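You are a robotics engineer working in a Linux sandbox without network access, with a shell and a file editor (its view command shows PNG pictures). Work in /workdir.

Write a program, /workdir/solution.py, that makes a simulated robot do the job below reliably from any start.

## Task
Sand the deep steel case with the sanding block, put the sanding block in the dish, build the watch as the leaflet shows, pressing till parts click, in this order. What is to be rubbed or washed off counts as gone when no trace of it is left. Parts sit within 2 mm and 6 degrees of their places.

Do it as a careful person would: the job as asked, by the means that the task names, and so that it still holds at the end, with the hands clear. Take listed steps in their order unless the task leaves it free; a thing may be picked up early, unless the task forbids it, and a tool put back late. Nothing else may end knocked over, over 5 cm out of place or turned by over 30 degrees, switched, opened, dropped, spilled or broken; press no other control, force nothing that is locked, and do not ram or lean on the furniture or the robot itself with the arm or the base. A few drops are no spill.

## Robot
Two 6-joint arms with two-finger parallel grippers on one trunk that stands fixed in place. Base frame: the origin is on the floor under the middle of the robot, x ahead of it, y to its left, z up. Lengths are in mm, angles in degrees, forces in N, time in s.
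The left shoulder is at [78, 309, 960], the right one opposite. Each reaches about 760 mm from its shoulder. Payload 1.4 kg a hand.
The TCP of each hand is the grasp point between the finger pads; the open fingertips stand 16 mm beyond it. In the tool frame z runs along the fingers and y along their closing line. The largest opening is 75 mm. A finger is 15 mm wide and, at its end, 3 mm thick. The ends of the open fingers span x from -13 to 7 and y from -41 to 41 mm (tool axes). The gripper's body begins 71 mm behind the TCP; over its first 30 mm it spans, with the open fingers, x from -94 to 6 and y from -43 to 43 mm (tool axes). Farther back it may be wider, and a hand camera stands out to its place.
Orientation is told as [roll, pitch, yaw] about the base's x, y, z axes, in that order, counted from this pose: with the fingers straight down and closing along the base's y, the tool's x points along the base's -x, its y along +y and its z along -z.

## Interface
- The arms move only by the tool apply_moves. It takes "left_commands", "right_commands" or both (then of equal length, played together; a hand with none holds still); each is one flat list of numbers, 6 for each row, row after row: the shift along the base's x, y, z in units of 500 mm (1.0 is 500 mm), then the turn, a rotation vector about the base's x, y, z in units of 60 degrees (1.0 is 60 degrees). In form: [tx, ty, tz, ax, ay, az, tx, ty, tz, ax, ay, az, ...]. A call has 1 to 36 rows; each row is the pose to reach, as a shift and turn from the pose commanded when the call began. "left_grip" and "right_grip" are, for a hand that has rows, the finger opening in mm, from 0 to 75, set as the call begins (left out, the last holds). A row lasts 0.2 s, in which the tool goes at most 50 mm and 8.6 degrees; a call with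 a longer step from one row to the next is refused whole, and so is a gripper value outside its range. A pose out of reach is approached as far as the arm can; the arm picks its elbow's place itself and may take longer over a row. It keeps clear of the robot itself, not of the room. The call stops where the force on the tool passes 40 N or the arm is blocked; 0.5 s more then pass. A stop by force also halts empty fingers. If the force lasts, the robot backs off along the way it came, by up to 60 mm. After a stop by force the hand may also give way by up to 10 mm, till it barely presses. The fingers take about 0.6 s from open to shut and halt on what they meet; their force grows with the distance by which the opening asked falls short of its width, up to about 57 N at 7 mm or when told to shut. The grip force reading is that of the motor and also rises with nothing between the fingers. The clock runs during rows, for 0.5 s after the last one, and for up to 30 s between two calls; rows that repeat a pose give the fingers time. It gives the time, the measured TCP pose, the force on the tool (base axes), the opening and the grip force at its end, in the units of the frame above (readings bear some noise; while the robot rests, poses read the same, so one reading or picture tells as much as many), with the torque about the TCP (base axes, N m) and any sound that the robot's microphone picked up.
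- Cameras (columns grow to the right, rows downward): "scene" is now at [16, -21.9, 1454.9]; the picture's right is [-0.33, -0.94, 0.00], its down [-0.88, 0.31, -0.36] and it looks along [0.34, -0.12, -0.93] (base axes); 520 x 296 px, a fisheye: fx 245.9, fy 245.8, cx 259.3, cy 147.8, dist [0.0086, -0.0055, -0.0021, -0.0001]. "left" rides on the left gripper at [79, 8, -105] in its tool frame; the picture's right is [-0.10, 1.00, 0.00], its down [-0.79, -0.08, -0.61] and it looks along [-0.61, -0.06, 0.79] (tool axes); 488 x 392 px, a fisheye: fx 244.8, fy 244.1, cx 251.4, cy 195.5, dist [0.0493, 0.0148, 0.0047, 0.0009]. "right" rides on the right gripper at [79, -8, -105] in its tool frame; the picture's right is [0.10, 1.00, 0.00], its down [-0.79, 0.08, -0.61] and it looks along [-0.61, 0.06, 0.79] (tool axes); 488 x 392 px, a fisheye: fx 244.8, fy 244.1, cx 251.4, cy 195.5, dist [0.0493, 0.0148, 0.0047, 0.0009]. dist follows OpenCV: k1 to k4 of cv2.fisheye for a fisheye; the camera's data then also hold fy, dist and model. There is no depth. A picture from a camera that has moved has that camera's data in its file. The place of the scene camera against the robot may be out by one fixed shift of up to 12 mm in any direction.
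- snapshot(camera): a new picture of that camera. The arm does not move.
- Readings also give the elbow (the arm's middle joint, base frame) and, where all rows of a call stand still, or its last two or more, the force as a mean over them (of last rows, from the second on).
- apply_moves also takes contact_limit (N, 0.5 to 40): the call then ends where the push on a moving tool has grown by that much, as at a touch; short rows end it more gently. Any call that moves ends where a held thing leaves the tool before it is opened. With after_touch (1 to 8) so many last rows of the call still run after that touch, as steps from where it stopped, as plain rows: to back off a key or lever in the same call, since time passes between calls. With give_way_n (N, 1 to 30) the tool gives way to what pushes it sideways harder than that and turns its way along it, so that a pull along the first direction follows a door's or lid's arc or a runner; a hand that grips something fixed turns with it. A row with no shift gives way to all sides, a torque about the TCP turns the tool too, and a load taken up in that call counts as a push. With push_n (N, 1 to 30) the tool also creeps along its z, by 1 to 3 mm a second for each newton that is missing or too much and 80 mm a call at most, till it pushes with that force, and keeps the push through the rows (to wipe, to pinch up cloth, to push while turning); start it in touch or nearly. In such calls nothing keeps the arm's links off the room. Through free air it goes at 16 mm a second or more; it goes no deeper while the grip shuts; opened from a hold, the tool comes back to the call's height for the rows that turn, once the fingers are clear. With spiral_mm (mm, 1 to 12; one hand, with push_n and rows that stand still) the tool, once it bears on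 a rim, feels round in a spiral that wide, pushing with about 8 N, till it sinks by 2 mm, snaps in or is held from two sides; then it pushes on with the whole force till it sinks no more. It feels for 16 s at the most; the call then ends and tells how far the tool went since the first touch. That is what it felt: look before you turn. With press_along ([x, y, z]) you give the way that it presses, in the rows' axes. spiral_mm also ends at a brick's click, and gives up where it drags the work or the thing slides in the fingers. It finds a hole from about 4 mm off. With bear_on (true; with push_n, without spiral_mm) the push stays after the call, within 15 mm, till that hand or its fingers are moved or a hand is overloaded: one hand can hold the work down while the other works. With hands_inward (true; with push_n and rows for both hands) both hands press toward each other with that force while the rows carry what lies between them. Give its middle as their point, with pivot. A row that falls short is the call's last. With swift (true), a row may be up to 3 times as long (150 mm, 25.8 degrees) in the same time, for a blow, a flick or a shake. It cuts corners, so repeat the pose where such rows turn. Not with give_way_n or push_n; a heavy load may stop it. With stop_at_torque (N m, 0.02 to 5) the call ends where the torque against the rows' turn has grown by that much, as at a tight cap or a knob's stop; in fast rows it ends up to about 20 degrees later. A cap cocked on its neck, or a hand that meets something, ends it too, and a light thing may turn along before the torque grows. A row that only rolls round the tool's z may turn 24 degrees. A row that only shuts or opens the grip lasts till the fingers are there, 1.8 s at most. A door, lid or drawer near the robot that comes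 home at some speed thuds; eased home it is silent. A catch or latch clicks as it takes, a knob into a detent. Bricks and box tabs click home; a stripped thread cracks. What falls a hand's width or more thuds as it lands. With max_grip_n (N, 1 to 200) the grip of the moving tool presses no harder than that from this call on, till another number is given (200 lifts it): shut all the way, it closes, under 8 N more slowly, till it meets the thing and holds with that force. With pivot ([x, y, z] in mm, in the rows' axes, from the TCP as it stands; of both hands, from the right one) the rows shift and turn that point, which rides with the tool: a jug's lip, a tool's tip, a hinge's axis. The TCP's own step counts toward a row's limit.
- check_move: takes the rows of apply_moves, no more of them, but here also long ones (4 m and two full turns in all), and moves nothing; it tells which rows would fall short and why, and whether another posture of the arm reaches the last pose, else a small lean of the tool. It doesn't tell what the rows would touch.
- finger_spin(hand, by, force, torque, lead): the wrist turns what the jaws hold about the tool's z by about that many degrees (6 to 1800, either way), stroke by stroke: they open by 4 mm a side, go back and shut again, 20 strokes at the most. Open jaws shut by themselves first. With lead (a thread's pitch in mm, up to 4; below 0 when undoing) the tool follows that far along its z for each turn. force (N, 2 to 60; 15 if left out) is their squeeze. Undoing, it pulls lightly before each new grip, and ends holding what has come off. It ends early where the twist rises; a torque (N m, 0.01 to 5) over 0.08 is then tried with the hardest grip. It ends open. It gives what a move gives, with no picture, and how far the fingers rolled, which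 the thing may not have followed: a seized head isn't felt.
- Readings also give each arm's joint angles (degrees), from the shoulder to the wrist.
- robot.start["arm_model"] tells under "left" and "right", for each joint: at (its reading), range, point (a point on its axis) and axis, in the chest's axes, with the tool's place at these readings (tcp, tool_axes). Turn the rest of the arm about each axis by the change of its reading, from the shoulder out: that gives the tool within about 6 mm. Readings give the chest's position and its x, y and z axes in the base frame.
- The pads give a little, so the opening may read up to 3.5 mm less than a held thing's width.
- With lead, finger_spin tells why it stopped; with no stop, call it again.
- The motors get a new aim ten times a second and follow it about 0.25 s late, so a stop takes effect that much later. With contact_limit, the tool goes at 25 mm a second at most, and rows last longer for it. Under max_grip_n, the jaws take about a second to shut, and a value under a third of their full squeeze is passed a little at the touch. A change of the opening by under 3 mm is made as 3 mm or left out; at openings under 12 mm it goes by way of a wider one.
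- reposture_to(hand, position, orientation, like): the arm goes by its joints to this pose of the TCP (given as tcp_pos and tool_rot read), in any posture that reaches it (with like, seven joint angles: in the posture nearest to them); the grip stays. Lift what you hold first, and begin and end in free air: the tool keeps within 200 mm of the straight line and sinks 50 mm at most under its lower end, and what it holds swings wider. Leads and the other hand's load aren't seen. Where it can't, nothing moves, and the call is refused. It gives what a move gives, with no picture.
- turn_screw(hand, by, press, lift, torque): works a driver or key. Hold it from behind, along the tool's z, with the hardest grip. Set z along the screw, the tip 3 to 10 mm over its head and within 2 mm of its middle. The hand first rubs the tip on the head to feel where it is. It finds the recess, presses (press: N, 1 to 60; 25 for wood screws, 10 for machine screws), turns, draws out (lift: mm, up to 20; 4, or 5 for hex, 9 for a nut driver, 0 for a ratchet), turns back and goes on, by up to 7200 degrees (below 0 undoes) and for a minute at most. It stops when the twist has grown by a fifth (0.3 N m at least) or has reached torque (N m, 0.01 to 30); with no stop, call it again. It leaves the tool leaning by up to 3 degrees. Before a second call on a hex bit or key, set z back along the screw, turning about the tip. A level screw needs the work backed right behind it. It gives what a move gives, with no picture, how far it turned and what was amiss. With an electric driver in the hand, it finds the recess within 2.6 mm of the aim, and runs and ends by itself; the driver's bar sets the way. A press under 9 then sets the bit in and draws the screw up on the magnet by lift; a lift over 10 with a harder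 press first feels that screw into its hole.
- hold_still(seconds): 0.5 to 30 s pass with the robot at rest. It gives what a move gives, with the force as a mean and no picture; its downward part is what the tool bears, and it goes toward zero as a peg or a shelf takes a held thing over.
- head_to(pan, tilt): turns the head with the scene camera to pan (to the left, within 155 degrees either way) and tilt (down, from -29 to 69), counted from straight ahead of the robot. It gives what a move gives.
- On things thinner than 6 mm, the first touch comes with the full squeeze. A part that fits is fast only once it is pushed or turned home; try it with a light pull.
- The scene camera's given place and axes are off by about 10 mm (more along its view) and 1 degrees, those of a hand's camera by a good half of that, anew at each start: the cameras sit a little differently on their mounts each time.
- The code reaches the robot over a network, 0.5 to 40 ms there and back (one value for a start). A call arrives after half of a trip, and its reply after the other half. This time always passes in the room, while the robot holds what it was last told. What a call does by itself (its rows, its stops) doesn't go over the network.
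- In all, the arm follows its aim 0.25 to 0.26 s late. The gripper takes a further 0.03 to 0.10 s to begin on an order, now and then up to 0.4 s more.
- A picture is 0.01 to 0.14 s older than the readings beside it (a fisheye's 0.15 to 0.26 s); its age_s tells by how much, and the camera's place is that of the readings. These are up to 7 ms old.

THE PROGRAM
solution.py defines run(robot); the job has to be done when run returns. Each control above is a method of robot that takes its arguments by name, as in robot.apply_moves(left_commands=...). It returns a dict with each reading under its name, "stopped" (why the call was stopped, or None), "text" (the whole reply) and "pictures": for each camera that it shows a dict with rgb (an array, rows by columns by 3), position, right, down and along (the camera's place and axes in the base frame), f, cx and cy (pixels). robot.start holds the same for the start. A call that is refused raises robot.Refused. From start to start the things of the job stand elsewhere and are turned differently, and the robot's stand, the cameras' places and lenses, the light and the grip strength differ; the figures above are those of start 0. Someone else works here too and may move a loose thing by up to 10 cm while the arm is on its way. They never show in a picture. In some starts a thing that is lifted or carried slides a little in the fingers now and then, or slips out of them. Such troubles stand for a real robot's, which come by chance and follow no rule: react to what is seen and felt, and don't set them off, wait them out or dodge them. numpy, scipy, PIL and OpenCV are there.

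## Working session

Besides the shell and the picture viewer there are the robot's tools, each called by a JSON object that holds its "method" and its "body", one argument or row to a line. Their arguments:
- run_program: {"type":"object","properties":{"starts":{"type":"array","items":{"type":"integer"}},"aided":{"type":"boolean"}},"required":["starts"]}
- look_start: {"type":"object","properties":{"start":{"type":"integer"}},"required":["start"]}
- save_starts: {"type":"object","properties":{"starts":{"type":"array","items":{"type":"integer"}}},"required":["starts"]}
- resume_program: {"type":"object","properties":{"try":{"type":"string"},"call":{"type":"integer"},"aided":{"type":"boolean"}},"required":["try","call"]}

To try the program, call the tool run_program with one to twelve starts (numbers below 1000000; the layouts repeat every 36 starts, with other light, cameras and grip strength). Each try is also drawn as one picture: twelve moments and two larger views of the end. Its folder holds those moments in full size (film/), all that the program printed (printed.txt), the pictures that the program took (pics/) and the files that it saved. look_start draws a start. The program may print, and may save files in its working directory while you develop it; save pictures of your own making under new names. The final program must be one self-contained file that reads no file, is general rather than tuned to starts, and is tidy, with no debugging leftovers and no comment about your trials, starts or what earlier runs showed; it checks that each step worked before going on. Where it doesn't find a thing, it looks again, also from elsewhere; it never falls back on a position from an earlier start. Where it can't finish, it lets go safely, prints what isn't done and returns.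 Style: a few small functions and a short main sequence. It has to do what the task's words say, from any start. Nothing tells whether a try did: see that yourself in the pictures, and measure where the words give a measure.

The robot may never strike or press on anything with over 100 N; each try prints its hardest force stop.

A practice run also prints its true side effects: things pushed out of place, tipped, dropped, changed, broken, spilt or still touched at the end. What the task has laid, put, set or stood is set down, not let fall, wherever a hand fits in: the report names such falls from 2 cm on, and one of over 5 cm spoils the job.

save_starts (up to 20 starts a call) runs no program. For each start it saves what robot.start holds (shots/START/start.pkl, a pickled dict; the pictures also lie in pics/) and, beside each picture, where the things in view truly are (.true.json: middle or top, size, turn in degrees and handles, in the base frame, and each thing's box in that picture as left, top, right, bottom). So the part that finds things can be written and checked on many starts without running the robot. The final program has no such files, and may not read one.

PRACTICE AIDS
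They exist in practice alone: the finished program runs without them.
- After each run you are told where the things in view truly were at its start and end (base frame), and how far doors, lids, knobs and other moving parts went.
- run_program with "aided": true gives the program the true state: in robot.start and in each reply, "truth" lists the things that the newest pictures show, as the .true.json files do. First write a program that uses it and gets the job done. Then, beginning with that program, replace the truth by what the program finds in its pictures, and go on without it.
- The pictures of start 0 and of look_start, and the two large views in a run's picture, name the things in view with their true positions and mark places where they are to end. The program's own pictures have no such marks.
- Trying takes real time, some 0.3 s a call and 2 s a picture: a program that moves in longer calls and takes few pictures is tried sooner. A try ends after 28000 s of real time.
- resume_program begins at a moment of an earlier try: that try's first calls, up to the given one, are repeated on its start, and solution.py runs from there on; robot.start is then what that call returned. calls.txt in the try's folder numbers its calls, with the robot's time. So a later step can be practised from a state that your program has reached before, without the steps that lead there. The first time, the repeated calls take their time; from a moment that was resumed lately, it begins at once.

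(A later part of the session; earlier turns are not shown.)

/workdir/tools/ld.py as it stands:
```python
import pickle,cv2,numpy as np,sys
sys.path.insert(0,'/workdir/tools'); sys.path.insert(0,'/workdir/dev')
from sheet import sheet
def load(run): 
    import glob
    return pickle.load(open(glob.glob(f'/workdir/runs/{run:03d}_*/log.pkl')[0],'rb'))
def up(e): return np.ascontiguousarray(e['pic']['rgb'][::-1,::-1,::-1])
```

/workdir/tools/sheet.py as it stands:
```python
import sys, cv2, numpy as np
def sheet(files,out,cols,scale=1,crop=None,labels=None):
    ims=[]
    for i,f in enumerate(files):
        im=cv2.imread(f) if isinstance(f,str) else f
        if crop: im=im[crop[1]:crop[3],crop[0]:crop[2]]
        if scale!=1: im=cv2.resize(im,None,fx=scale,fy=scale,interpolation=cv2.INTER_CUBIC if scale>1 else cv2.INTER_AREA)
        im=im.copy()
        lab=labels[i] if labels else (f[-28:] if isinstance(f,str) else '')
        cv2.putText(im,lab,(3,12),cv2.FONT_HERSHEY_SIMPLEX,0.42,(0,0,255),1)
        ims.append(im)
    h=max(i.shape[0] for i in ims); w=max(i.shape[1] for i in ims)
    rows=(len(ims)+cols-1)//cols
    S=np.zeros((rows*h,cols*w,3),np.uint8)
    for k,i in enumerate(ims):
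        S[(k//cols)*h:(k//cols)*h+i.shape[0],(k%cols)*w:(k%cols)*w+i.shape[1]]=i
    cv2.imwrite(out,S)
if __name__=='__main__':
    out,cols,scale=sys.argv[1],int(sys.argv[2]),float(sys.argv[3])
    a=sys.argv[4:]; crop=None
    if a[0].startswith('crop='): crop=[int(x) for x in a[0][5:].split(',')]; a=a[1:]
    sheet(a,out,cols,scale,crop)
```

{"method": "run_program", "body": {
  "starts": [24],
  "aided": true
}}

```text
start 24: the program ran to its end; ended at 167 s after 130 calls; force stops 0; side effects: ww block is still touched; picture: runs/005_start24/film.png
truly, at the start (base frame, mm): sanding block middle [349.0, 115.0, 751.0], turned -127.0 degrees; deep steel case middle [472.0, 100.0, 768.0], turned -90.0 degrees; dish top [480.0, -125.0, 744.0], turned -90.0 degrees; movement ring middle [416.0, 302.0, 759.0], turned -120.0 degrees; dial movement middle [381.0, 241.0, 760.0], turned 170.0 degrees; domed watch glass middle [367.0, 330.0, 759.0], turned -120.0 degrees; fluted bezel middle [332.0, 269.0, 760.0], turned -120.0 degrees; buckle strap middle [321.0, -181.0, 742.0], turned 14.0 degrees; tail strap middle [347.0, -25.0, 759.0], turned -92.0 degrees; strap rest middle [325.0, -25.0, 748.0], turned -92.0 degrees; watch parts board middle [374.0, 285.0, 749.0], turned -120.0 degrees; dish middle [480.0, -125.0, 747.0], turned -90.0 degrees; watch leaflet middle [655.0, 77.0, 873.0], turned -94.0 degrees; red tin middle [390.0, -345.0, 752.0], turned -80.0 degrees
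truly, at the end (base frame, mm): sanding block middle [466.0, 103.0, 798.0], turned 160.0 degrees; deep steel case middle [472.0, 99.0, 768.0], turned -87.0 degrees; dish top [480.0, -125.0, 744.0], turned -90.0 degrees; movement ring middle [416.0, 302.0, 759.0], turned -120.0 degrees; dial movement middle [381.0, 241.0, 760.0], turned 170.0 degrees; domed watch glass middle [367.0, 330.0, 759.0], turned -120.0 degrees; fluted bezel middle [332.0, 269.0, 760.0], turned -120.0 degrees; buckle strap middle [321.0, -181.0, 742.0], turned 14.0 degrees; tail strap middle [347.0, -25.0, 759.0], turned -92.0 degrees; watch leaflet middle [655.0, 77.0, 873.0], turned -94.0 degrees; strap rest middle [325.0, -25.0, 748.0], turned -92.0 degrees; watch parts board middle [374.0, 285.0, 749.0], turned -120.0 degrees; dish middle [480.0, -125.0, 747.0], turned -90.0 degrees; red tin middle [390.0, -345.0, 752.0], turned -80.0 degrees; parcel box left front ear middle [369.0, -442.0, 741.0], turned to -0.0 degrees (shut 90.0, open 0.0); parcel box left side middle [461.0, -442.0, 741.0], turned to 0.0 degrees (shut 90.0, open 0.0)
truly, parts that move: parcel box left front ear turns from 90 (shut) to 0 (open) degrees: -0 at the start, -0 to -0 on the way, -0 at the end; parcel box left side turns from 90 (shut) to 0 (open) degrees: 0 at the start, 0 to 0 on the way, 0 at the end; parcel box inner wall turns from 90 (shut) to 0 (open) degrees: 0 at the start, 0 to 0 on the way, 0 at the end; parcel box wall top turns from 90 (shut) to 0 (open) degrees: -0 at the start, -0 to -0 on the way, -0 at the end
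-0.26  0.77] [-0.07 -0.5   0.29] [ 2.5 -1.2  0.2]
   settle [ 0.4  -0.59  1.19] [ 0.21 -0.28  0.12] [-0.1  0.3  1. ]
  holder [ 0.51 -0.98 -0.77] [-0.17 -0.29 -0.15] 0.8
block az 53.0
[1.17 0.33 0.72] 0.453125
   grip 59.0 F [-0.8  0.9  0.8] w 24.8 52.3 []
{'name': 'sanding block', 'centre': [346.0, 116.0, 810.0], 'size': [44.0, 25.0, 22.0], 'yaw': -128.0, 'tilt': 0, 'foot_top_z': [799.0, 821.0]}
  holder [-0.31  3.78 -0.82] [-0.05 -0.03  1.52] 0.81
{'name': 'sanding block', 'centre': [466.0, 98.0, 800.0], 'size': [44.0, 25.0, 22.0], 'yaw': 159.0, 'tilt': 2, 'foot_top_z': [788.0, 811.0]}
   push 71.2 F [-0.5  0.1  4.4] w 24.5 53.1 []
[ 1.3 -0.2 -3.3]
   rub 79.0 F [ 1.2 -1.6  9.5] w 24.5 53.3 []
[ 1.9 -0.5 -3.9]
   rub 86.7 F [ 1.4 -1.2  9.6] w 24.5 53.1 []
[ 2.6 -1.1 -4. ]
{'name': 'sanding block', 'centre': [469.0, 99.0, 785.0], 'size': [44.0, 25.0, 22.0], 'yaw': 160.0, 'tilt': 2, 'foot_top_z': [773.0, 797.0]} {'name': 'deep steel case', 'centre': [473.0, 100.0, 768.0], 'size': [59.0, 49.0, 12.0], 'yaw': -90.0, 'tilt': 0, 'foot_top_z': [762.0, 774.0]}
   push 96.2 F [-1.1  0.4  3.5] w 24.5 52.8 []
[ 0.9 -0.4 -3.6]
   rub 103.9 F [ 1.9 -1.8  9.7] w 24.5 52.7 []
[ 3.1 -1.6 -4. ]
   rub 111.6 F [ 1.1 -0.2  8.3] w 24.5 52.8 []
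[ 3.6 -1.5 -3.9]
{'name': 'sanding block', 'centre': [470.0, 99.0, 785.0], 'size': [44.0, 25.0, 22.0], 'yaw': 160.0, 'tilt': 2, 'foot_top_z': [773.0, 797.0]} {'name': 'deep steel case', 'centre': [473.0, 100.0, 768.0], 'size': [59.0, 49.0, 12.0], 'yaw': -89.0, 'tilt': 0, 'foot_top_z': [762.0, 774.0]}
   push 119.2 F [0.6 0.4 5.1] w 24.5 52.8 []
[ 1.5 -0.2 -3.6]
   rub 126.9 F [ 1.2 -0.6  9.5] w 24.5 52.9 []
[ 2.7 -0.8 -4.1]
   rub 134.6 F [-4.6  1.9  9.8] w 24.5 53.9 []
[ 3.2 -0.7 -4.2]
{'name': 'sanding block', 'centre': [470.0, 100.0, 785.0], 'size': [44.0, 25.0, 22.0], 'yaw': 160.0, 'tilt': 2, 'foot_top_z': [773.0, 797.0]} {'name': 'deep steel case', 'centre': [473.0, 100.0, 768.0], 'size': [59.0, 49.0, 12.0], 'yaw': -88.0, 'tilt': 0, 'foot_top_z': [762.0, 774.0]}
   push 144.1 F [-0.3  0.9  3.9] w 24.5 53.1 []
[ 1.4 -0.6 -3.4]
   rub 151.8 F [ 1.5 -1.1  8.7] w 24.5 52.3 []
[ 3.3 -1.7 -4.2]
   rub 159.5 F [ 1.7 -0.1  8.1] w 24.5 52.8 []
[ 3.8 -2.2 -4.2]
{'name': 'sanding block', 'centre': [470.0, 99.0, 785.0], 'size': [44.0, 25.0, 22.0], 'yaw': 160.0, 'tilt': 1, 'foot_top_z': [773.0, 796.0]} {'name': 'deep steel case', 'centre': [472.0, 99.0, 768.0], 'size': [59.0, 49.0, 12.0], 'yaw': -87.0, 'tilt': 0, 'foot_top_z': [762.0, 774.0]}
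```

```bash
cd /workdir; head -62 runs/005_start24/printed.txt; python3 tools/show.py 5 4 2.2 145,145,345,335 h0 blk hb rust
```

```text
left mount [-0.55  1.73 -7.74] [ 0.15 -0.25  0.03] 0.98
right mount [-3.42 -1.95  1.84] [0.02 0.14 0.13] 0.95
  holder [-1.25 -2.76 -3.25] [-1.33  1.06 -1.24] 0.76
to (0, 0, 0)
   settle [-1.05  1.28 -2.97] [ 0.16  0.34 -0.12] [ 1.7 -0.8  1. ]
   settle [-0.09  0.22  0.63] [ 0.13  0.25 -0.22] [-1.3  0.1  0.7]
   settle [-0.33 -0.02 -2.19] [-0.04 -0.22 -0.23] [ 1.6  0.1 -0.2]
   settle [ 0.01  0.83 -0.06] [ 0.02 -0.04  0.27] [-4.2  1.5 -0.4]
   settle [ 0.51 -1.41  2.2 ] [-0.01 -0.13  0.07] [-4.   2.3  1.4]
  holder [-0.83 -1.53  0.39] [-0.07 -0.53 -0.19] 0.89
to (1, 0, 0)
   settle [ 1.29  0.53 -1.12] [-0.    0.21  0.05] [ 1.4 -0.1  1. ]
   settle [ 0.1   0.52 -1.93] [ 0.07  0.4  -0.04] [ 2.7 -0.7 -1. ]
   settle [-0.99 -0.13 -0.86] [ 0.15  0.06 -0.11] [ 1.6 -1.6  0.7]
   settle [-0.6  -0.24 -0.06] [-0.01 -0.1  -0.14] [ 1.8 -1.6 -1.1]
   settle [-0.11  0.27  0.06] [-0.01 -0.1  -0.04] [-0.6  0.1 -0.8]
  holder [0.73 0.53 0.32] [-0.02 -0.25  0.06] 0.91
to (0, 0, 0)
   settle [ 0.44 -0.29 -0.18] [ 0.01  0.15 -0.09] [ 1.  -1.5 -0.3]
   settle [ 0.14 -0.1   0.03] [-0.06 -0.05  0.3 ] [ 1.6 -1.6 -1. ]
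  holder [ 0.31  0.37 -0.19] [-0.01 -0.24  0.07] 0.88
to (0, 1, 0)
   settle [-0.71 -0.52  0.73] [-0.05  0.19  0.23] [ 2.2 -1.   0. ]
   settle [-0.32 -0.01  0.64] [-0.05 -0.11 -0.16] [ 2.4 -0.9 -0.9]
   settle [-0.21 -0.4   0.53] [-0.09 -0.21 -0.16] [ 2.2 -0.8 -0.8]
   settle [-0.11 -0.52  1.43] [-0.05 -0.12  0.14] [-1.   1.1 -0.2]
   settle [ 0.48 -0.01  1.44] [-0.09 -0.21 -0.16] [ 0.1 -0.1  0.2]
  holder [0.1  0.58 0.04] [ 0.08 -0.5   0.03] 0.87
to (0, 0, 0)
   settle [-0.15  0.37 -2.73] [-0.02  0.13  0.04] [-4.5  2.6  0.2]
   settle [ 0.55  1.14 -0.71] [-0.02  0.13  0.14] [-0.7 -0.4 -2. ]
   settle [ 0.38 -0.27 -0.45] [0.04 0.   0.06] [ 0.8 -0.2  0.5]
   settle [-0.12  0.1   0.27] [0.04 0.   0.06] [ 2.8 -0.2 -1.3]
   settle [-0.02  0.3   0.27] [0.04 0.   0.16] [ 0.8  0.  -0.2]
  holder [-0.25 -0.93  0.23] [-0.04 -0.21 -0.14] 0.87
to (0, 0, -1)
   settle [-0.1  -0.1   0.51] [ 0.14  0.09 -0.08] [ 0.3 -0.7  0.4]
   settle [-0.1 -0.2  0.5] [ 0.14  0.09 -0.08] [ 0.   0.  -0.1]
   settle [-0.02  0.33 -0.69] [-0.15 -0.12 -0.02] [ 2. -1.  0.]
   settle [-0.12  0.23 -0.69] [-0.15 -0.12 -0.02] [ 0.2 -0.1 -0.3]
   settle [ 0.42 -0.33  1.99] [-0.12 -0.03 -0.02] [-0.3  0.2 -0.9]
  holder [-0.21 -0.33  0.22] [ 0.07 -0.47 -0.05] 0.84
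to (0, 0, -2)
   settle [ 0.43  0.14 -0.24] [-0.1   0.09  0.06] [ 1.8  0.3 -0.3]
   settle [ 0.43  0.14 -0.24] [-0.1   0.1  -0.04] [ 0.6 -0.8 -0.6]
   settle [-0.9   0.43 -1.31] [ 0.52  0.08 -0.03] [ 2.1 -0.3  0. ]
   settle [-0.32  1.44 -0.9 ] [ 0.27 -0.04  0.03] [-6.5  3.7 -0.6]
   settle [ 1.11 -1.49  1.81] [-0.11 -0.22 -0.13] [-2.9  1.3 -0.8]
  holder [ 0.52 -0.02 -0.11] [ 0.03 -0.1  -0.06] 0.82
to (0, 0, -1)
   settle [ 0.69 -0.73  0.72] [-0.14 -0.12  0.04] [ 1.1  0.3 -0.7]
   settle [-0.89  0.57 -1.21] [-0.03  0.16  0.14] [ 1.  -1.4 -0.9]
   settle [-1.08  0.46 -0.91] [-0.03  0.16  0.04] [-0.3 -0.2 -0.6]
   settle [-0.35  0.16 -0.03] [ 0.11  0.01 -0.23] [-0.2  0.3  0.3]
   settle [ 0.27 -0.63  0.24] [-0.01 -0.06 -0.15] [-3.2  2.5  0. ]
  holder [-0.69  0.67  0.65] [ 0.23 -0.27  0.23] 0.82
to (0.4, 0, -1)
   settle [ 1.07 -0.55  0.17] [-0.18  0.08 -0.06] [ 1.5 -1.  -0.6]
   settle [-1.17  0.8  -0.14] [-0.06  0.14 -0.04] [ 1.4 -0.2 -0.5]
   settle [-0.53  0.    0.53] [-0.18  0.08 -0.06] [-1.8  0.   0.1]
   settle [ 1.38 -0.26  0.77] [-0.07 -0.5   0.29] [ 2.5 -1.2  0.2]
   settle [ 0.4  -0.59  1.19] [ 0.21 -0.28  0.12] [-0.1  0.3  1. ]
```

View /workdir/v/a.png

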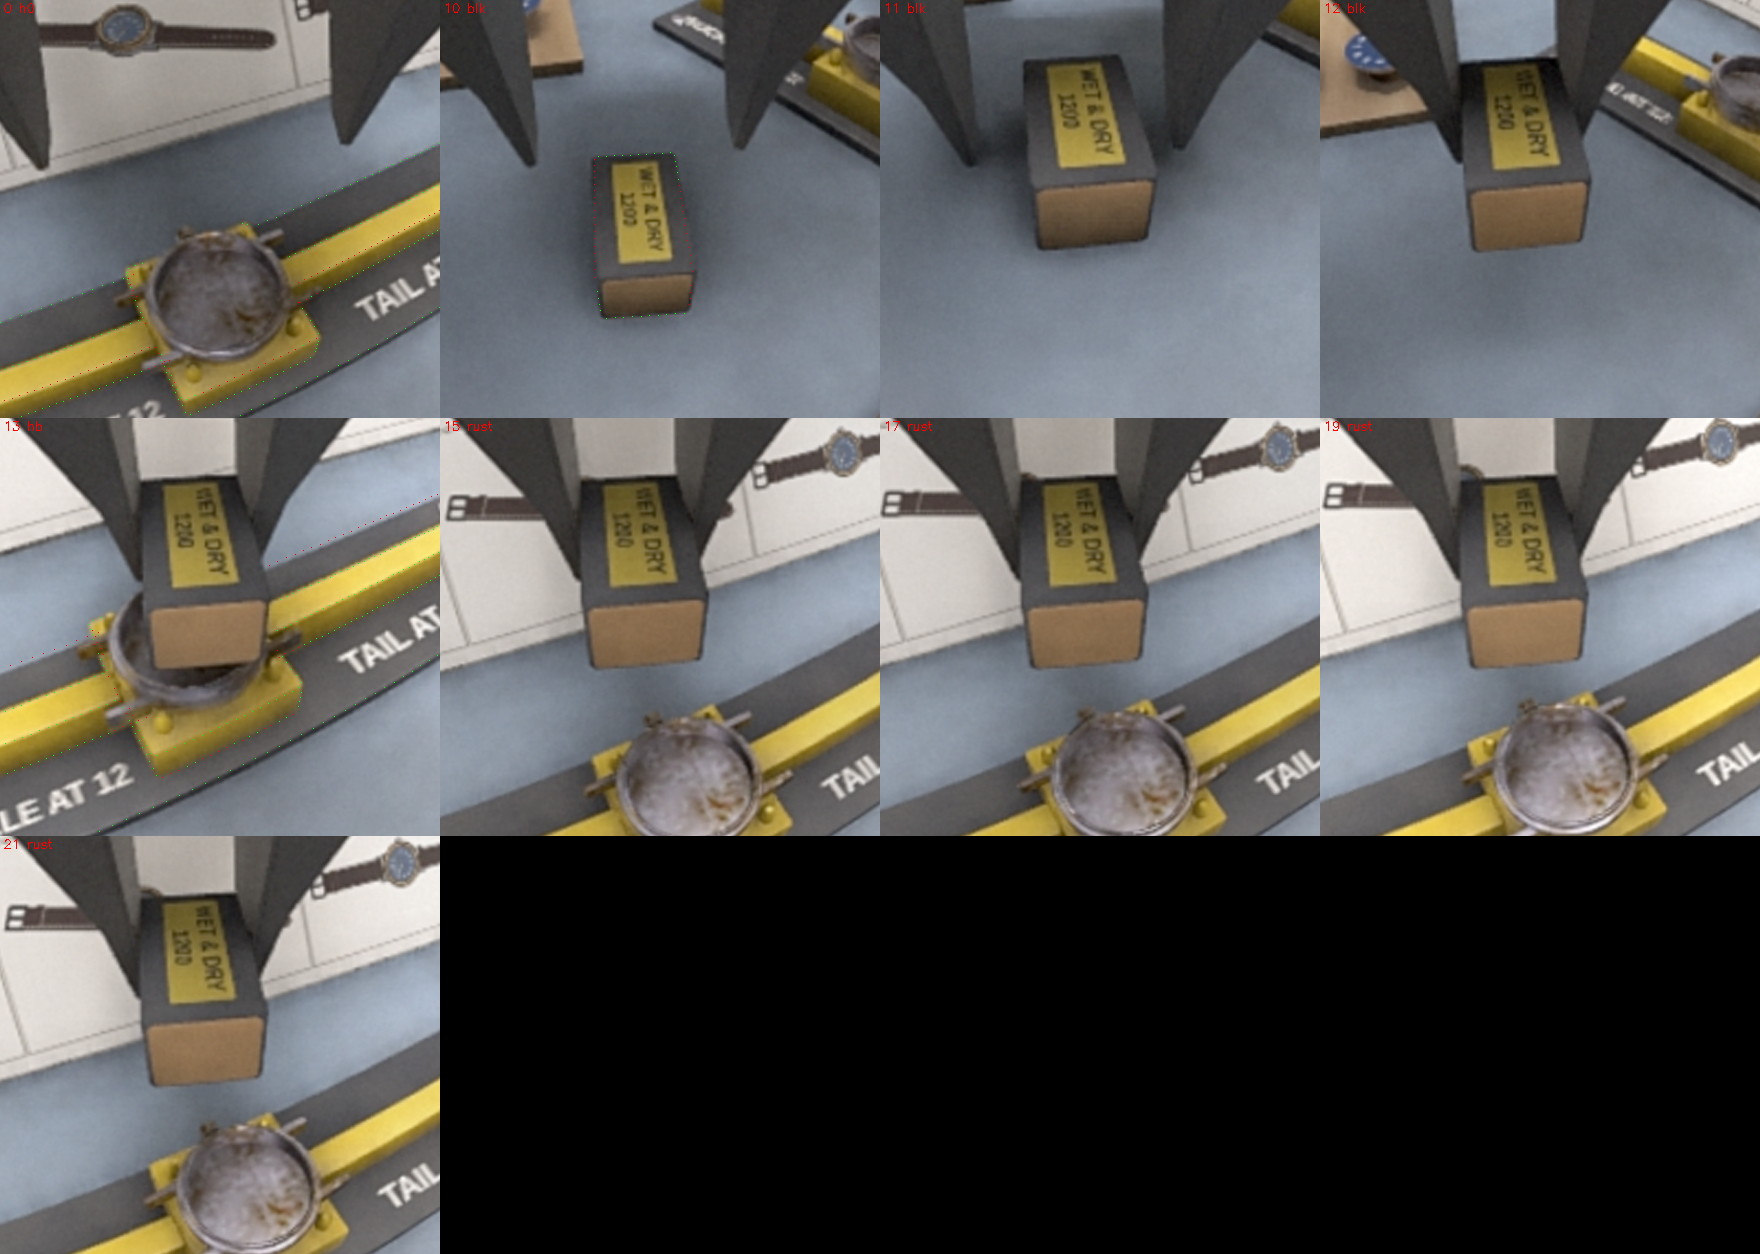

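```bash
cd /workdir; ls; ls runs dev src tools
```

```text
dev
pics
runs
shots
solution.py
src
start0
tools
v
dev:
ba.py
ba4.pkl
board4.pkl
cal1.py
cal2.py
cal3.py
cam.py
core0.py
e1.py
e2.py
e3.py
fing4.pkl
holder4.pkl
kin.py
lib0.py
ortho.py
vis.py

runs:
003_start1
004_start24
005_start24

src:
10_geometry.py

tools:
ld.py
sheet.py
show.py
```

```bash
cd /workdir; cat src/10_geometry.py; cat dev/core0.py
```

```text
import cv2
import numpy as np
from numpy.linalg import inv, norm
from scipy.ndimage import gaussian_filter1d
from scipy.spatial.transform import Rotation

# ---------------------------------------------------------------- frames (4x4, mm, degrees)

UP = np.array([0.0, 0.0, 1.0])
FINGERS_DOWN = np.diag([-1.0, 1.0, -1.0])
TABLE = 740.0  # nominal; each look at a level thing ties the arm's readings to it


class Trouble(Exception):
    """A step did not work."""


def frame(rot=np.eye(3), pos=(0, 0, 0)):
    pose = np.eye(4)
    pose[:3, :3], pose[:3, 3] = rot, pos
    return pose


def turn(vector):
    return Rotation.from_rotvec(vector, degrees=True).as_matrix()


def turn_of(pose):
    return Rotation.from_matrix(pose[:3, :3]).as_rotvec(degrees=True)


def at(x=0.0, y=0.0, z=0.0, yaw=0.0):
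    return frame(turn([0, 0, yaw]), (x, y, z))


def yaw_of(pose):
    return np.degrees(np.arctan2(pose[1, 0], pose[0, 0]))


def tilt_of(pose):
    return np.degrees(np.arccos(np.clip(pose[2, 2], -1, 1)))


def levelled(pose, z=None):
    return at(pose[0, 3], pose[1, 3], pose[2, 3] if z is None else z, yaw_of(pose))


def carry(pose, points):
    return np.asarray(points, float) @ pose[:3, :3].T + pose[:3, 3]


def wrap(angle):
    return (angle + 180) % 360 - 180

def box(x0,x1,y0,y1): return np.array([[x0,y0],[x1,y0],[x1,y1],[x0,y1]],float)
def circle(r,n=48):
    a=np.arange(n)*2*np.pi/n; r=r/np.cos(np.pi/n); return np.c_[r*np.cos(a),r*np.sin(a)]
YELLOW,WOOD,BLUE,WHITE=(.5,.5,-1),(.7,0,-.7),(-.8,0,.4),(0,.2,.6)
LIGHT,DARK,ANY=(.33,.33,.33),(-.33,-.33,-.33),(0,0,0)
def prism(outline,z0,z1,top=None,crease=None,foot=None,gap=2.5,ns=None):
    rows=[]
    for k,(a,b) in enumerate(zip(outline,np.roll(outline,-1,0))):
        l=norm(b-a); t=np.r_[(b-a)/l,0]; o=np.cross(t,UP)
        n=ns[k] if ns else max(1,round(l/gap))
        for s in (np.arange(n)+.5)/n:
            q=a+s*(b-a)
            if top: rows.append([*q,z1,*t,*UP,*o,*(UP+o),*top])
            if crease: rows.append([*q,z1,*t,*UP,*-o,*o,*crease])
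            if foot: rows.append([*q,z0,*t,*o,*-UP,*(o-UP),*foot])
        c=np.r_[a-outline[k-1],0]; c/=norm(c)
        if c@t<.5 and z1-z0>10 and foot:
            rows+=[[*a,z0+s*(z1-z0),*UP,*o,*np.cross(c,UP),*(o+np.cross(c,UP)),*top] for s in (.25,.42,.58,.75)]
    return np.array(rows)
def moved(m,x,y,z=0):
    m=m.copy(); m[:,:3]+=[x,y,z]; return m
def line(p,q,out,colour,n,view=np.array([-.5,0,.86])):
    p,q,out=map(np.array,(p,q,out)); t=(q-p)/norm(q-p)
    return np.array([[*(p+s*(q-p)),*t,*view,*-view,*out,*colour] for s in (np.arange(n)+.5)/n])
def finger_edges(w):
    out=[]
    for s in (1,-1):
        f=lambda x,y,z:(x,s*(w/2+y),z)
        out+=[line(f(6.5,2.62,16),f(6.5,7.39,-10.86),(0,s,0),DARK,12),line(f(6.5,7.39,-10.86),f(6.65,15.12,-30),(0,s,0),DARK,20),
              line(f(6.5,.3,16),f(6.5,2.3,16),(0,0,1),DARK,4),line(f(6.5,0,16),f(-5.57,0,16),(0,-s,0),DARK,5),line(f(-5.57,0,16),f(-30,.68,-12),(0,-s,0),DARK,20)]
    return np.vstack(out)
def finger_solids(w):
    S=[]
    for s in (1,-1):
        for pts in ([(6.5,0,16),(6.5,2.6,16),(-5.6,0,16),(-5.6,2.6,16),(6.5,0,-11),(6.5,7.4,-11),(-30,0,-11),(-30,7.4,-11)],
                    [(6.5,0,-11),(6.5,7.4,-11),(-30,0,-11),(-30,7.4,-11),(7,0,-56),(7,27,-56),(-60,0,-40),(-60,20,-50)]):
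            S.append(np.array(pts,float)*[1,s,1]+[0,s*w/2,0])
    S.append(np.array([(x,y,z) for x in (-94,8) for y in (-70,70) for z in (-58,-100)],float))
    return S
def drum(r,z0,z1): return np.array([[*q,z] for q in circle(r,24) for z in (z0,z1)])
class View:
    def __init__(s,pic,pose):
        s.pic=pic; s.rgb=pic['rgb'].astype(np.float32); s.pose=pose; s.hidden=np.zeros(s.rgb.shape[:2],np.uint8)
    def project(s,X):
        pic=s.pic; X=carry(inv(s.pose),X)
        r=np.hypot(X[...,0],X[...,1])+1e-12; t=np.arctan2(r,X[...,2]); k=pic['dist']; t2=t*t
        q=t*(1+t2*(k[0]+t2*(k[1]+t2*(k[2]+t2*k[3]))))/r
        return np.stack([pic['cx']+pic['f']*q*X[...,0],pic['cy']+pic['fy']*q*X[...,1]],-1)
    def mask(s,solids,grow=2):
        m=np.zeros_like(s.hidden)
        for X in solids: cv2.fillConvexPoly(m,cv2.convexHull(np.round(s.project(X)).astype(np.int32)),1)
        return cv2.dilate(m,np.ones((2*grow+1,)*2))
    def edges(s,model,T,reach,hidden):
        P=carry(T,model[:,:3]); t,A,B,O=(model[:,i:i+3]@T[:3,:3].T for i in (3,6,9,12))
        uv=s.project(P); h,w=hidden.shape; V=P-s.pose[:3,3]
        ok=((A*V).sum(1)*(B*V).sum(1)<0)&(uv[:,0]>4)&(uv[:,0]<w-5)&(uv[:,1]>4)&(uv[:,1]<h-5)
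        ok[ok]=hidden[np.round(uv[ok,1]).astype(int),np.round(uv[ok,0]).astype(int)]==0
        idx=np.flatnonzero(ok); P,t,O,uv=P[ok],t[ok],O[ok],uv[ok]
        if len(uv)==0: return idx,uv,uv,np.zeros(0)
        al=s.project(P+.1*t)-uv; al/=norm(al,axis=1)[:,None]+1e-12
        n=al[:,::-1]*[1,-1]; n*=np.sign(((s.project(P+.1*O)-uv)*n).sum(1))[:,None]
        q=np.arange(-reach-1.5,reach+1.6,.5)
        g=uv[:,None,None]+q[None,:,None,None]*n[:,None,None]+np.array([-1.3,0,1.3])[None,None,:,None]*al[:,None,None]
        g=g.reshape(len(uv),-1,2).astype(np.float32)
        prof=cv2.remap(s.rgb,g[...,0],g[...,1],cv2.INTER_CUBIC,borderMode=cv2.BORDER_REPLICATE).reshape(len(uv),len(q),3,3).mean(2)
        d=-2*gaussian_filter1d(prof,1.0,axis=1,order=1,mode='nearest')
        col=model[ok,15:18]
        e=np.where(col.any(1)[:,None],np.einsum('nsc,nc->ns',d,col),norm(d,axis=2)/1.7)
        peak=np.zeros_like(e); peak[:,2:-2]=np.where((e[:,2:-2]>=e[:,1:-3])&(e[:,2:-2]>e[:,3:-1]),e[:,2:-2],0)
        k=np.clip(np.argmax(np.sqrt(np.maximum(peak,0))*np.exp(-.5*(q/reach)**2),1),2,len(q)-3); r=np.arange(len(k))
        a,b,c=e[r,k-1],e[r,k],e[r,k+1]
        off=q[k]+.5*np.clip(.5*(a-c)/np.minimum(a-2*b+c,-1e-6),-1,1)
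        return idx,uv+off[:,None]*n,n,np.maximum(peak[r,k],0)
    def fit(s,model,T0,sig=(8,8,8,1.5,1.5,3),reaches=(12,8,5,3,2,2),solids=(),faint=8):
        x=np.zeros(6); sig=np.array(sig,float)
        def pose(x): return T0@frame(turn(x[3:]),x[:3])
        for reach in reaches:
            idx,uv,n,st=s.edges(model,pose(x),reach,s.hidden|s.mask([carry(pose(x),S) for S in solids],1))
            w0=np.clip(st/faint,0,1)**2
            def res(x): return ((s.project(carry(pose(x),model[idx,:3]))-uv)*n).sum(1)
            for it in range(4):
                r=res(x); J=np.array([(res(x+1e-3*e)-r)/1e-3 for e in np.eye(6)]).T
                c=.25*reach; w=w0/(1+(r/c)**2)**2/(c*2)**2
                x=x-np.linalg.solve(J.T@(w[:,None]*J)+np.diag(sig**-2),J.T@(w*r)+x/sig**2)
        r=res(x); good=(abs(r)<.8)&(st>.37*faint)
        s.marks=getattr(s,'marks',[])+[(s.project(carry(pose(x),model[idx,:3])),good)]
        return pose(x),(np.mean(good) if len(r) else 0)
    def draw(s,scale=3,crop=None):
        im=cv2.resize(np.clip(255*(s.rgb[...,::-1]/255.)**.75,0,255).astype(np.uint8),None,fx=scale,fy=scale,interpolation=cv2.INTER_CUBIC)
        for q,good in getattr(s,'marks',[]):
            for a,g in zip(q,good): cv2.circle(im,tuple(np.round((a+.5)*scale-.5).astype(int)),1 if scale>2 else 0,(0,255,0) if g else (0,0,255),-1)
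        im=im[::-1,::-1]
        if crop: im=im[int(crop[1]*scale):int(crop[3]*scale),int(crop[0]*scale):int(crop[2]*scale)]
        return im.copy()
HOLDER=np.vstack([prism(box(-32,32,-146.5,106),0,6,(0,0,-1),LIGHT,gap=4),prism(box(-25,25,-23,23),6,22,YELLOW,LIGHT,YELLOW),prism(box(-5,5,-140,99),6,22.2,YELLOW,LIGHT,YELLOW)])
BOARD=prism(box(-67.5,67.5,-60,60),0,7,WOOD,LIGHT,gap=3)
RING=np.vstack([prism(circle(18.5),0,4.5,WHITE,WHITE),prism(circle(14.3)[::-1],0,4.5,WHITE,WHITE)])
DIAL=prism(circle(18.0),0,6,BLUE,BLUE)
GLASS=prism(circle(20),0,2,ANY,ANY)
BEZEL=prism(circle(18.75)[::-1],0,6.5,(.5,.5,0),(.5,.5,0))
def tool(az,pitch): return frame(Rotation.from_euler('yz',[-pitch,az],degrees=True).as_matrix()@FINGERS_DOWN)
def tip(az,pitch):
    """tool pose with the lowest point of the fingertips' middle at the origin"""
    x=.5+6*np.clip(pitch/8,-1,1)
    return tool(az,pitch)@at(-x,0,-16)
LOG=[]; N=[0]
class Hand:
    def __init__(s,robot,side):
        s.robot=robot; s.side=side; s.error=np.eye(4); s.note(robot.start)
        pic=robot.start['pictures'][side]
        A=np.array([pic['right'],pic['down'],pic['along']]).T; U,_,V=np.linalg.svd(A)
        m=inv(s.read)@frame(U@V,pic['position'])
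        v=View(pic,m); T,q=v.fit(finger_edges(s.width),np.eye(4),(4,4,4,.5,.5,.5),(16,12,8,5,3,2))
        s.mount=inv(T)@m; print(side,'mount',np.round(T[:3,3],2),np.round(turn_of(T),2),round(q,2))
    def note(s,d):
        s.reply=d; s.read=frame(Rotation.from_euler('xyz',d[s.side+'_tool_rot'],degrees=True).as_matrix()@FINGERS_DOWN,d[s.side+'_tcp_pos'])
        s.width=d[s.side+'_grip_width']; s.force=np.array(d[s.side+'_wrist_force'])
    @property
    def pose(s): return s.error@s.read
    def play(s,rows,grip=None,say='',**kw):
        a={s.side+'_commands':[float(x) for r in rows for x in (*(np.array(r[:3])/500),*(np.array(r[3:])/60))]}
        if grip is not None: a[s.side+'_grip']=grip
        d=s.robot.apply_moves(**a,**kw); s.note(d)
        extra=[l for l in d['text'].split('\n') if not l.startswith(('left_','right_','chest','head','clock','left joints','right joints'))]
        if extra or say: print('  ',say,d['clock'],'F',s.force,'w',s.width,d[s.side+'_grasp_force'],extra)
        return d
    def move(s,T,grip=None,step=35,hold=1,say='',**kw):
        G=inv(s.error)@T; d=G[:3,3]-s.read[:3,3]; w=turn_of(G@inv(s.read))
        n=int(max(1,np.ceil(norm(d)/step),np.ceil(norm(w)/7)))
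        return s.play([np.r_[d,w]*min(i/n,1) for i in range(1,n+1+hold)],grip,say,**kw)
    def settle(s,T,tol=.3,grip=None,tries=5,verbose=False,**kw):
        for i in range(tries):
            s.move(T,grip if i==0 else None,**kw)
            e=s.pose[:3,3]-T[:3,3]
            if verbose: print('   settle',np.round(e,2),np.round(turn_of(s.pose@inv(T)),2),s.force)
            if norm(e)<tol: break
    def look(s,tag=''):
        d=s.robot.snapshot(camera=s.side); s.truth={t['name']:t for t in d.get('truth',[]) if 'centre' in t}
        v=View(d['pictures'][s.side],s.pose@s.mount); v.hidden=v.mask([carry(s.pose,S) for S in finger_solids(s.width)])
        LOG.append(dict(tag=tag,pic=v.pic,read=s.read.copy(),error=s.error.copy(),mount=s.mount,width=s.width,truth=s.truth,side=s.side,view=v))
        return v
    def anchor(s,v,seen,true):
        fix=true@inv(seen); s.error=fix@s.error; v.pose=fix@v.pose
def save():
    import pickle
    for e in LOG: e['marks']=getattr(e.pop('view'),'marks',[])
    pickle.dump(LOG,open('log.pkl','wb'))
def r1(x): return np.round(x,1)
def r2(x): return np.round(x,2)
def tpose(t,z=TABLE): return at(*t['centre'][:2],z,t['yaw'])
CASE=drum(23,22,34)
def see_holder(h,holder,tag,solids=(),reaches=(5,3,2,2)):
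    v=h.look(tag); v.hidden|=v.mask(solids)
    T,q=v.fit(HOLDER,holder,solids=[CASE],reaches=reaches); print('  holder',r2(T[:3,3]-holder[:3,3]),r2(turn_of(T@inv(holder))),r2(q))
    h.anchor(v,T,holder); return v
```

```bash
cd /workdir; cat dev/e3.py; cat dev/kin.py; cat tools/show.py tools/ld.py
```

```text
BLOCK=prism(box(-22,22,-12.5,12.5),0,22,(0,0,-1),None,(0,0,-1))
def run(robot):
    try: go(robot)
    finally: save()
def go(robot):
    L=Hand(robot,'left'); T={t['name']:t for t in robot.start['truth'] if 'centre' in t}
    R=Hand(robot,'right'); R.move(at(300,-350,960)@tip(0,0))
    holder=at(*T['deep steel case']['centre'][:2],TABLE)
    L.move(holder@at(0,0,150)@tip(-20,10))
    L.move(holder@at(10,0,75)@tip(-20,10))
    see_holder(L,holder,'h0',reaches=(24,16,10,6,3,2,2))
    G=holder@at(0,0,50)@tip(-20,10)
    for d in ((0,0,0),(1,0,0),(0,0,0),(0,1,0),(0,0,0),(0,0,-1),(0,0,-2),(0,0,-1),(.4,0,-1)):
        print('to',d); L.settle(at(*d)@G,verbose=True,tol=.2)
        see_holder(L,holder,'h')
    blk=tpose(T['sanding block']); az=wrap(2*(yaw_of(blk)+20))/2-20
    print('block az',az)
    L.move(at(0,0,30)@L.pose)
    L.settle(at(*blk[:2,3],TABLE+45)@tip(az,10),grip=50)
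    v=L.look('blk'); B,q=v.fit(BLOCK,blk,sig=(6,6,3,.5,.5,3)); print(r2(B[:3,3]-blk[:3,3]),q); L.anchor(v,B,blk)
    L.settle(at(*blk[:2,3],TABLE+8)@tip(az,10),tol=.6)
    L.look('blk')
    L.move(L.pose,grip=0,hold=5,say='grip')
    held=inv(L.pose)@blk
    L.move(at(0,0,60)@L.pose); L.look('blk'); print(L.truth.get('sanding block'))
    A=holder@at(0,0,33.5,yaw_of(blk)-az-20)
    L.settle(at(0,0,12)@A@inv(held),tol=1)
    see_holder(L,holder,'hb',solids=[carry(L.pose@held,[[x,y,z] for x in (-23,23) for y in (-13,13) for z in (0,22)])],reaches=(8,5,3,2,2)); print(L.truth.get('sanding block'))
    L.settle(at(0,0,2)@A@inv(held),tol=.6)
    for k in range(4):
        L.play([[0]*6]*6,push_n=6,press_along=[0,0,-1],say='push')
        print(r1((L.pose@held)[:3,3]-A[:3,3]))
        for j in range(2):
            L.play([[0,10*np.sin(i*np.pi/3),0,0,0,0] for i in range(1,37)],push_n=6,press_along=[0,0,-1],say='rub')
            print(r1((L.pose@held)[:3,3]-A[:3,3]))
        L.look('rub'); print(L.truth.get('sanding block'),L.truth.get('deep steel case'))
        L.move(at(0,0,15)@A@inv(held)); L.move(at(35,0,50)@A@inv(held)); L.look('rust')
        L.move(at(0,0,15)@A@inv(held)); L.settle(at(0,0,2)@A@inv(held),tol=.6)
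    L.move(at(0,0,15)@A@inv(held))
import numpy as np
from scipy.spatial.transform import Rotation as Rot
R0=np.diag([-1.,1,-1])
def tool(az,pitch): return Rot.from_euler('yz',[-pitch,az],degrees=True).as_matrix()@R0
def ik(side,p,R):
    B=np.array([60,300*side,960.])
    W=p-166.6*R[:,2]-44*R[:,0]
    a=np.arctan2(W[1]-B[1],W[0]-B[0]); e=np.array([np.cos(a),np.sin(a),0]); n=np.array([-e[1],e[0],0])
    u=R[:,2]-n*(R[:,2]@n); u/=np.linalg.norm(u)
    J=W-74*u-B-20*e
    d=np.linalg.norm(J)
    el=np.degrees(np.arctan2(J[2],J@e))
    c=np.clip((d*d+252.2**2-264**2)/(2*d*252.2),-1,1)
    fore=el-np.degrees(np.arccos(c))
    j5=fore-np.degrees(np.arctan2(u[2],u@e))-14
    ax6=np.cross(u,n)*-1
    ax6=ax6*np.sign(ax6@e) if abs(ax6@e)>1e-6 else ax6
    j7=np.degrees(np.arctan2(np.cross(ax6,-R[:,0])@-R[:,2],ax6@-R[:,0]))
    return d,j5,j7
if __name__=='__main__':
    print('pitch \\ rel az');print('    ',*[f'{a:5d}' for a in range(0,151,15)])
    for th in range(-40,45,5):
        row=[]
        for az in range(0,151,15):
            best=0
            for r in range(400,720,2):
                d,j5,j7=ik(1,np.array([60+r,300,775.]),tool(az,th))
                if d<508 and abs(j5)<86 and abs(j7)<115: best=r
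            row.append(best)
        print(f'{th:4d}',*[f'{a:5d}' for a in row])
import sys; sys.path.insert(0,'/workdir/tools')
from ld import *
def drawn(e,scale=3,crop=None,marks=True):
    im=cv2.resize(np.clip(255*(e['pic']['rgb'][...,::-1]/255.)**.75,0,255).astype(np.uint8),None,fx=scale,fy=scale,interpolation=cv2.INTER_CUBIC)
    for q,good in e.get('marks',[]) if marks else []:
        for a,g in zip(q,good): cv2.circle(im,tuple(np.round((a+.5)*scale-.5).astype(int)),1 if scale>2.5 else 0,(0,255,0) if g else (0,0,255),-1)
    if e.get('side')!='scene': im=im[::-1,::-1]
    if crop: im=im[int(crop[1]*scale):int(crop[3]*scale),int(crop[0]*scale):int(crop[2]*scale)]
    return im.copy()
if __name__=='__main__':
    # run cols scale crop|- indices...
    L=load(int(sys.argv[1])); cols=int(sys.argv[2]); scale=float(sys.argv[3]); c=sys.argv[4]
    marks=not c.startswith('n'); c=c.lstrip('n')
    crop={'-':None,'c':[145,145,345,305],'w':[60,120,430,392]}.get(c,0)
    if crop==0: crop=[int(x) for x in c.split(',')]
    idx=[]
    for a in sys.argv[5:]:
        if a.lstrip('-').isdigit(): idx.append(int(a)%len(L))
        elif ':' in a: x,y=a.split(':'); idx+=list(range(len(L)))[int(x) if x else None:int(y) if y else None]
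        else: idx+=[i for i,e in enumerate(L) if e['tag']==a]
    sheet([drawn(L[i],scale,crop,marks) for i in idx],'/workdir/v/a.png',cols,1,labels=[f"{i} {L[i]['tag']}" for i in idx])
import pickle,cv2,numpy as np,sys
sys.path.insert(0,'/workdir/tools'); sys.path.insert(0,'/workdir/dev')
from sheet import sheet
def load(run): 
    import glob
    return pickle.load(open(glob.glob(f'/workdir/runs/{run:03d}_*/log.pkl')[0],'rb'))
def up(e): return np.ascontiguousarray(e['pic']['rgb'][::-1,::-1,::-1])
```

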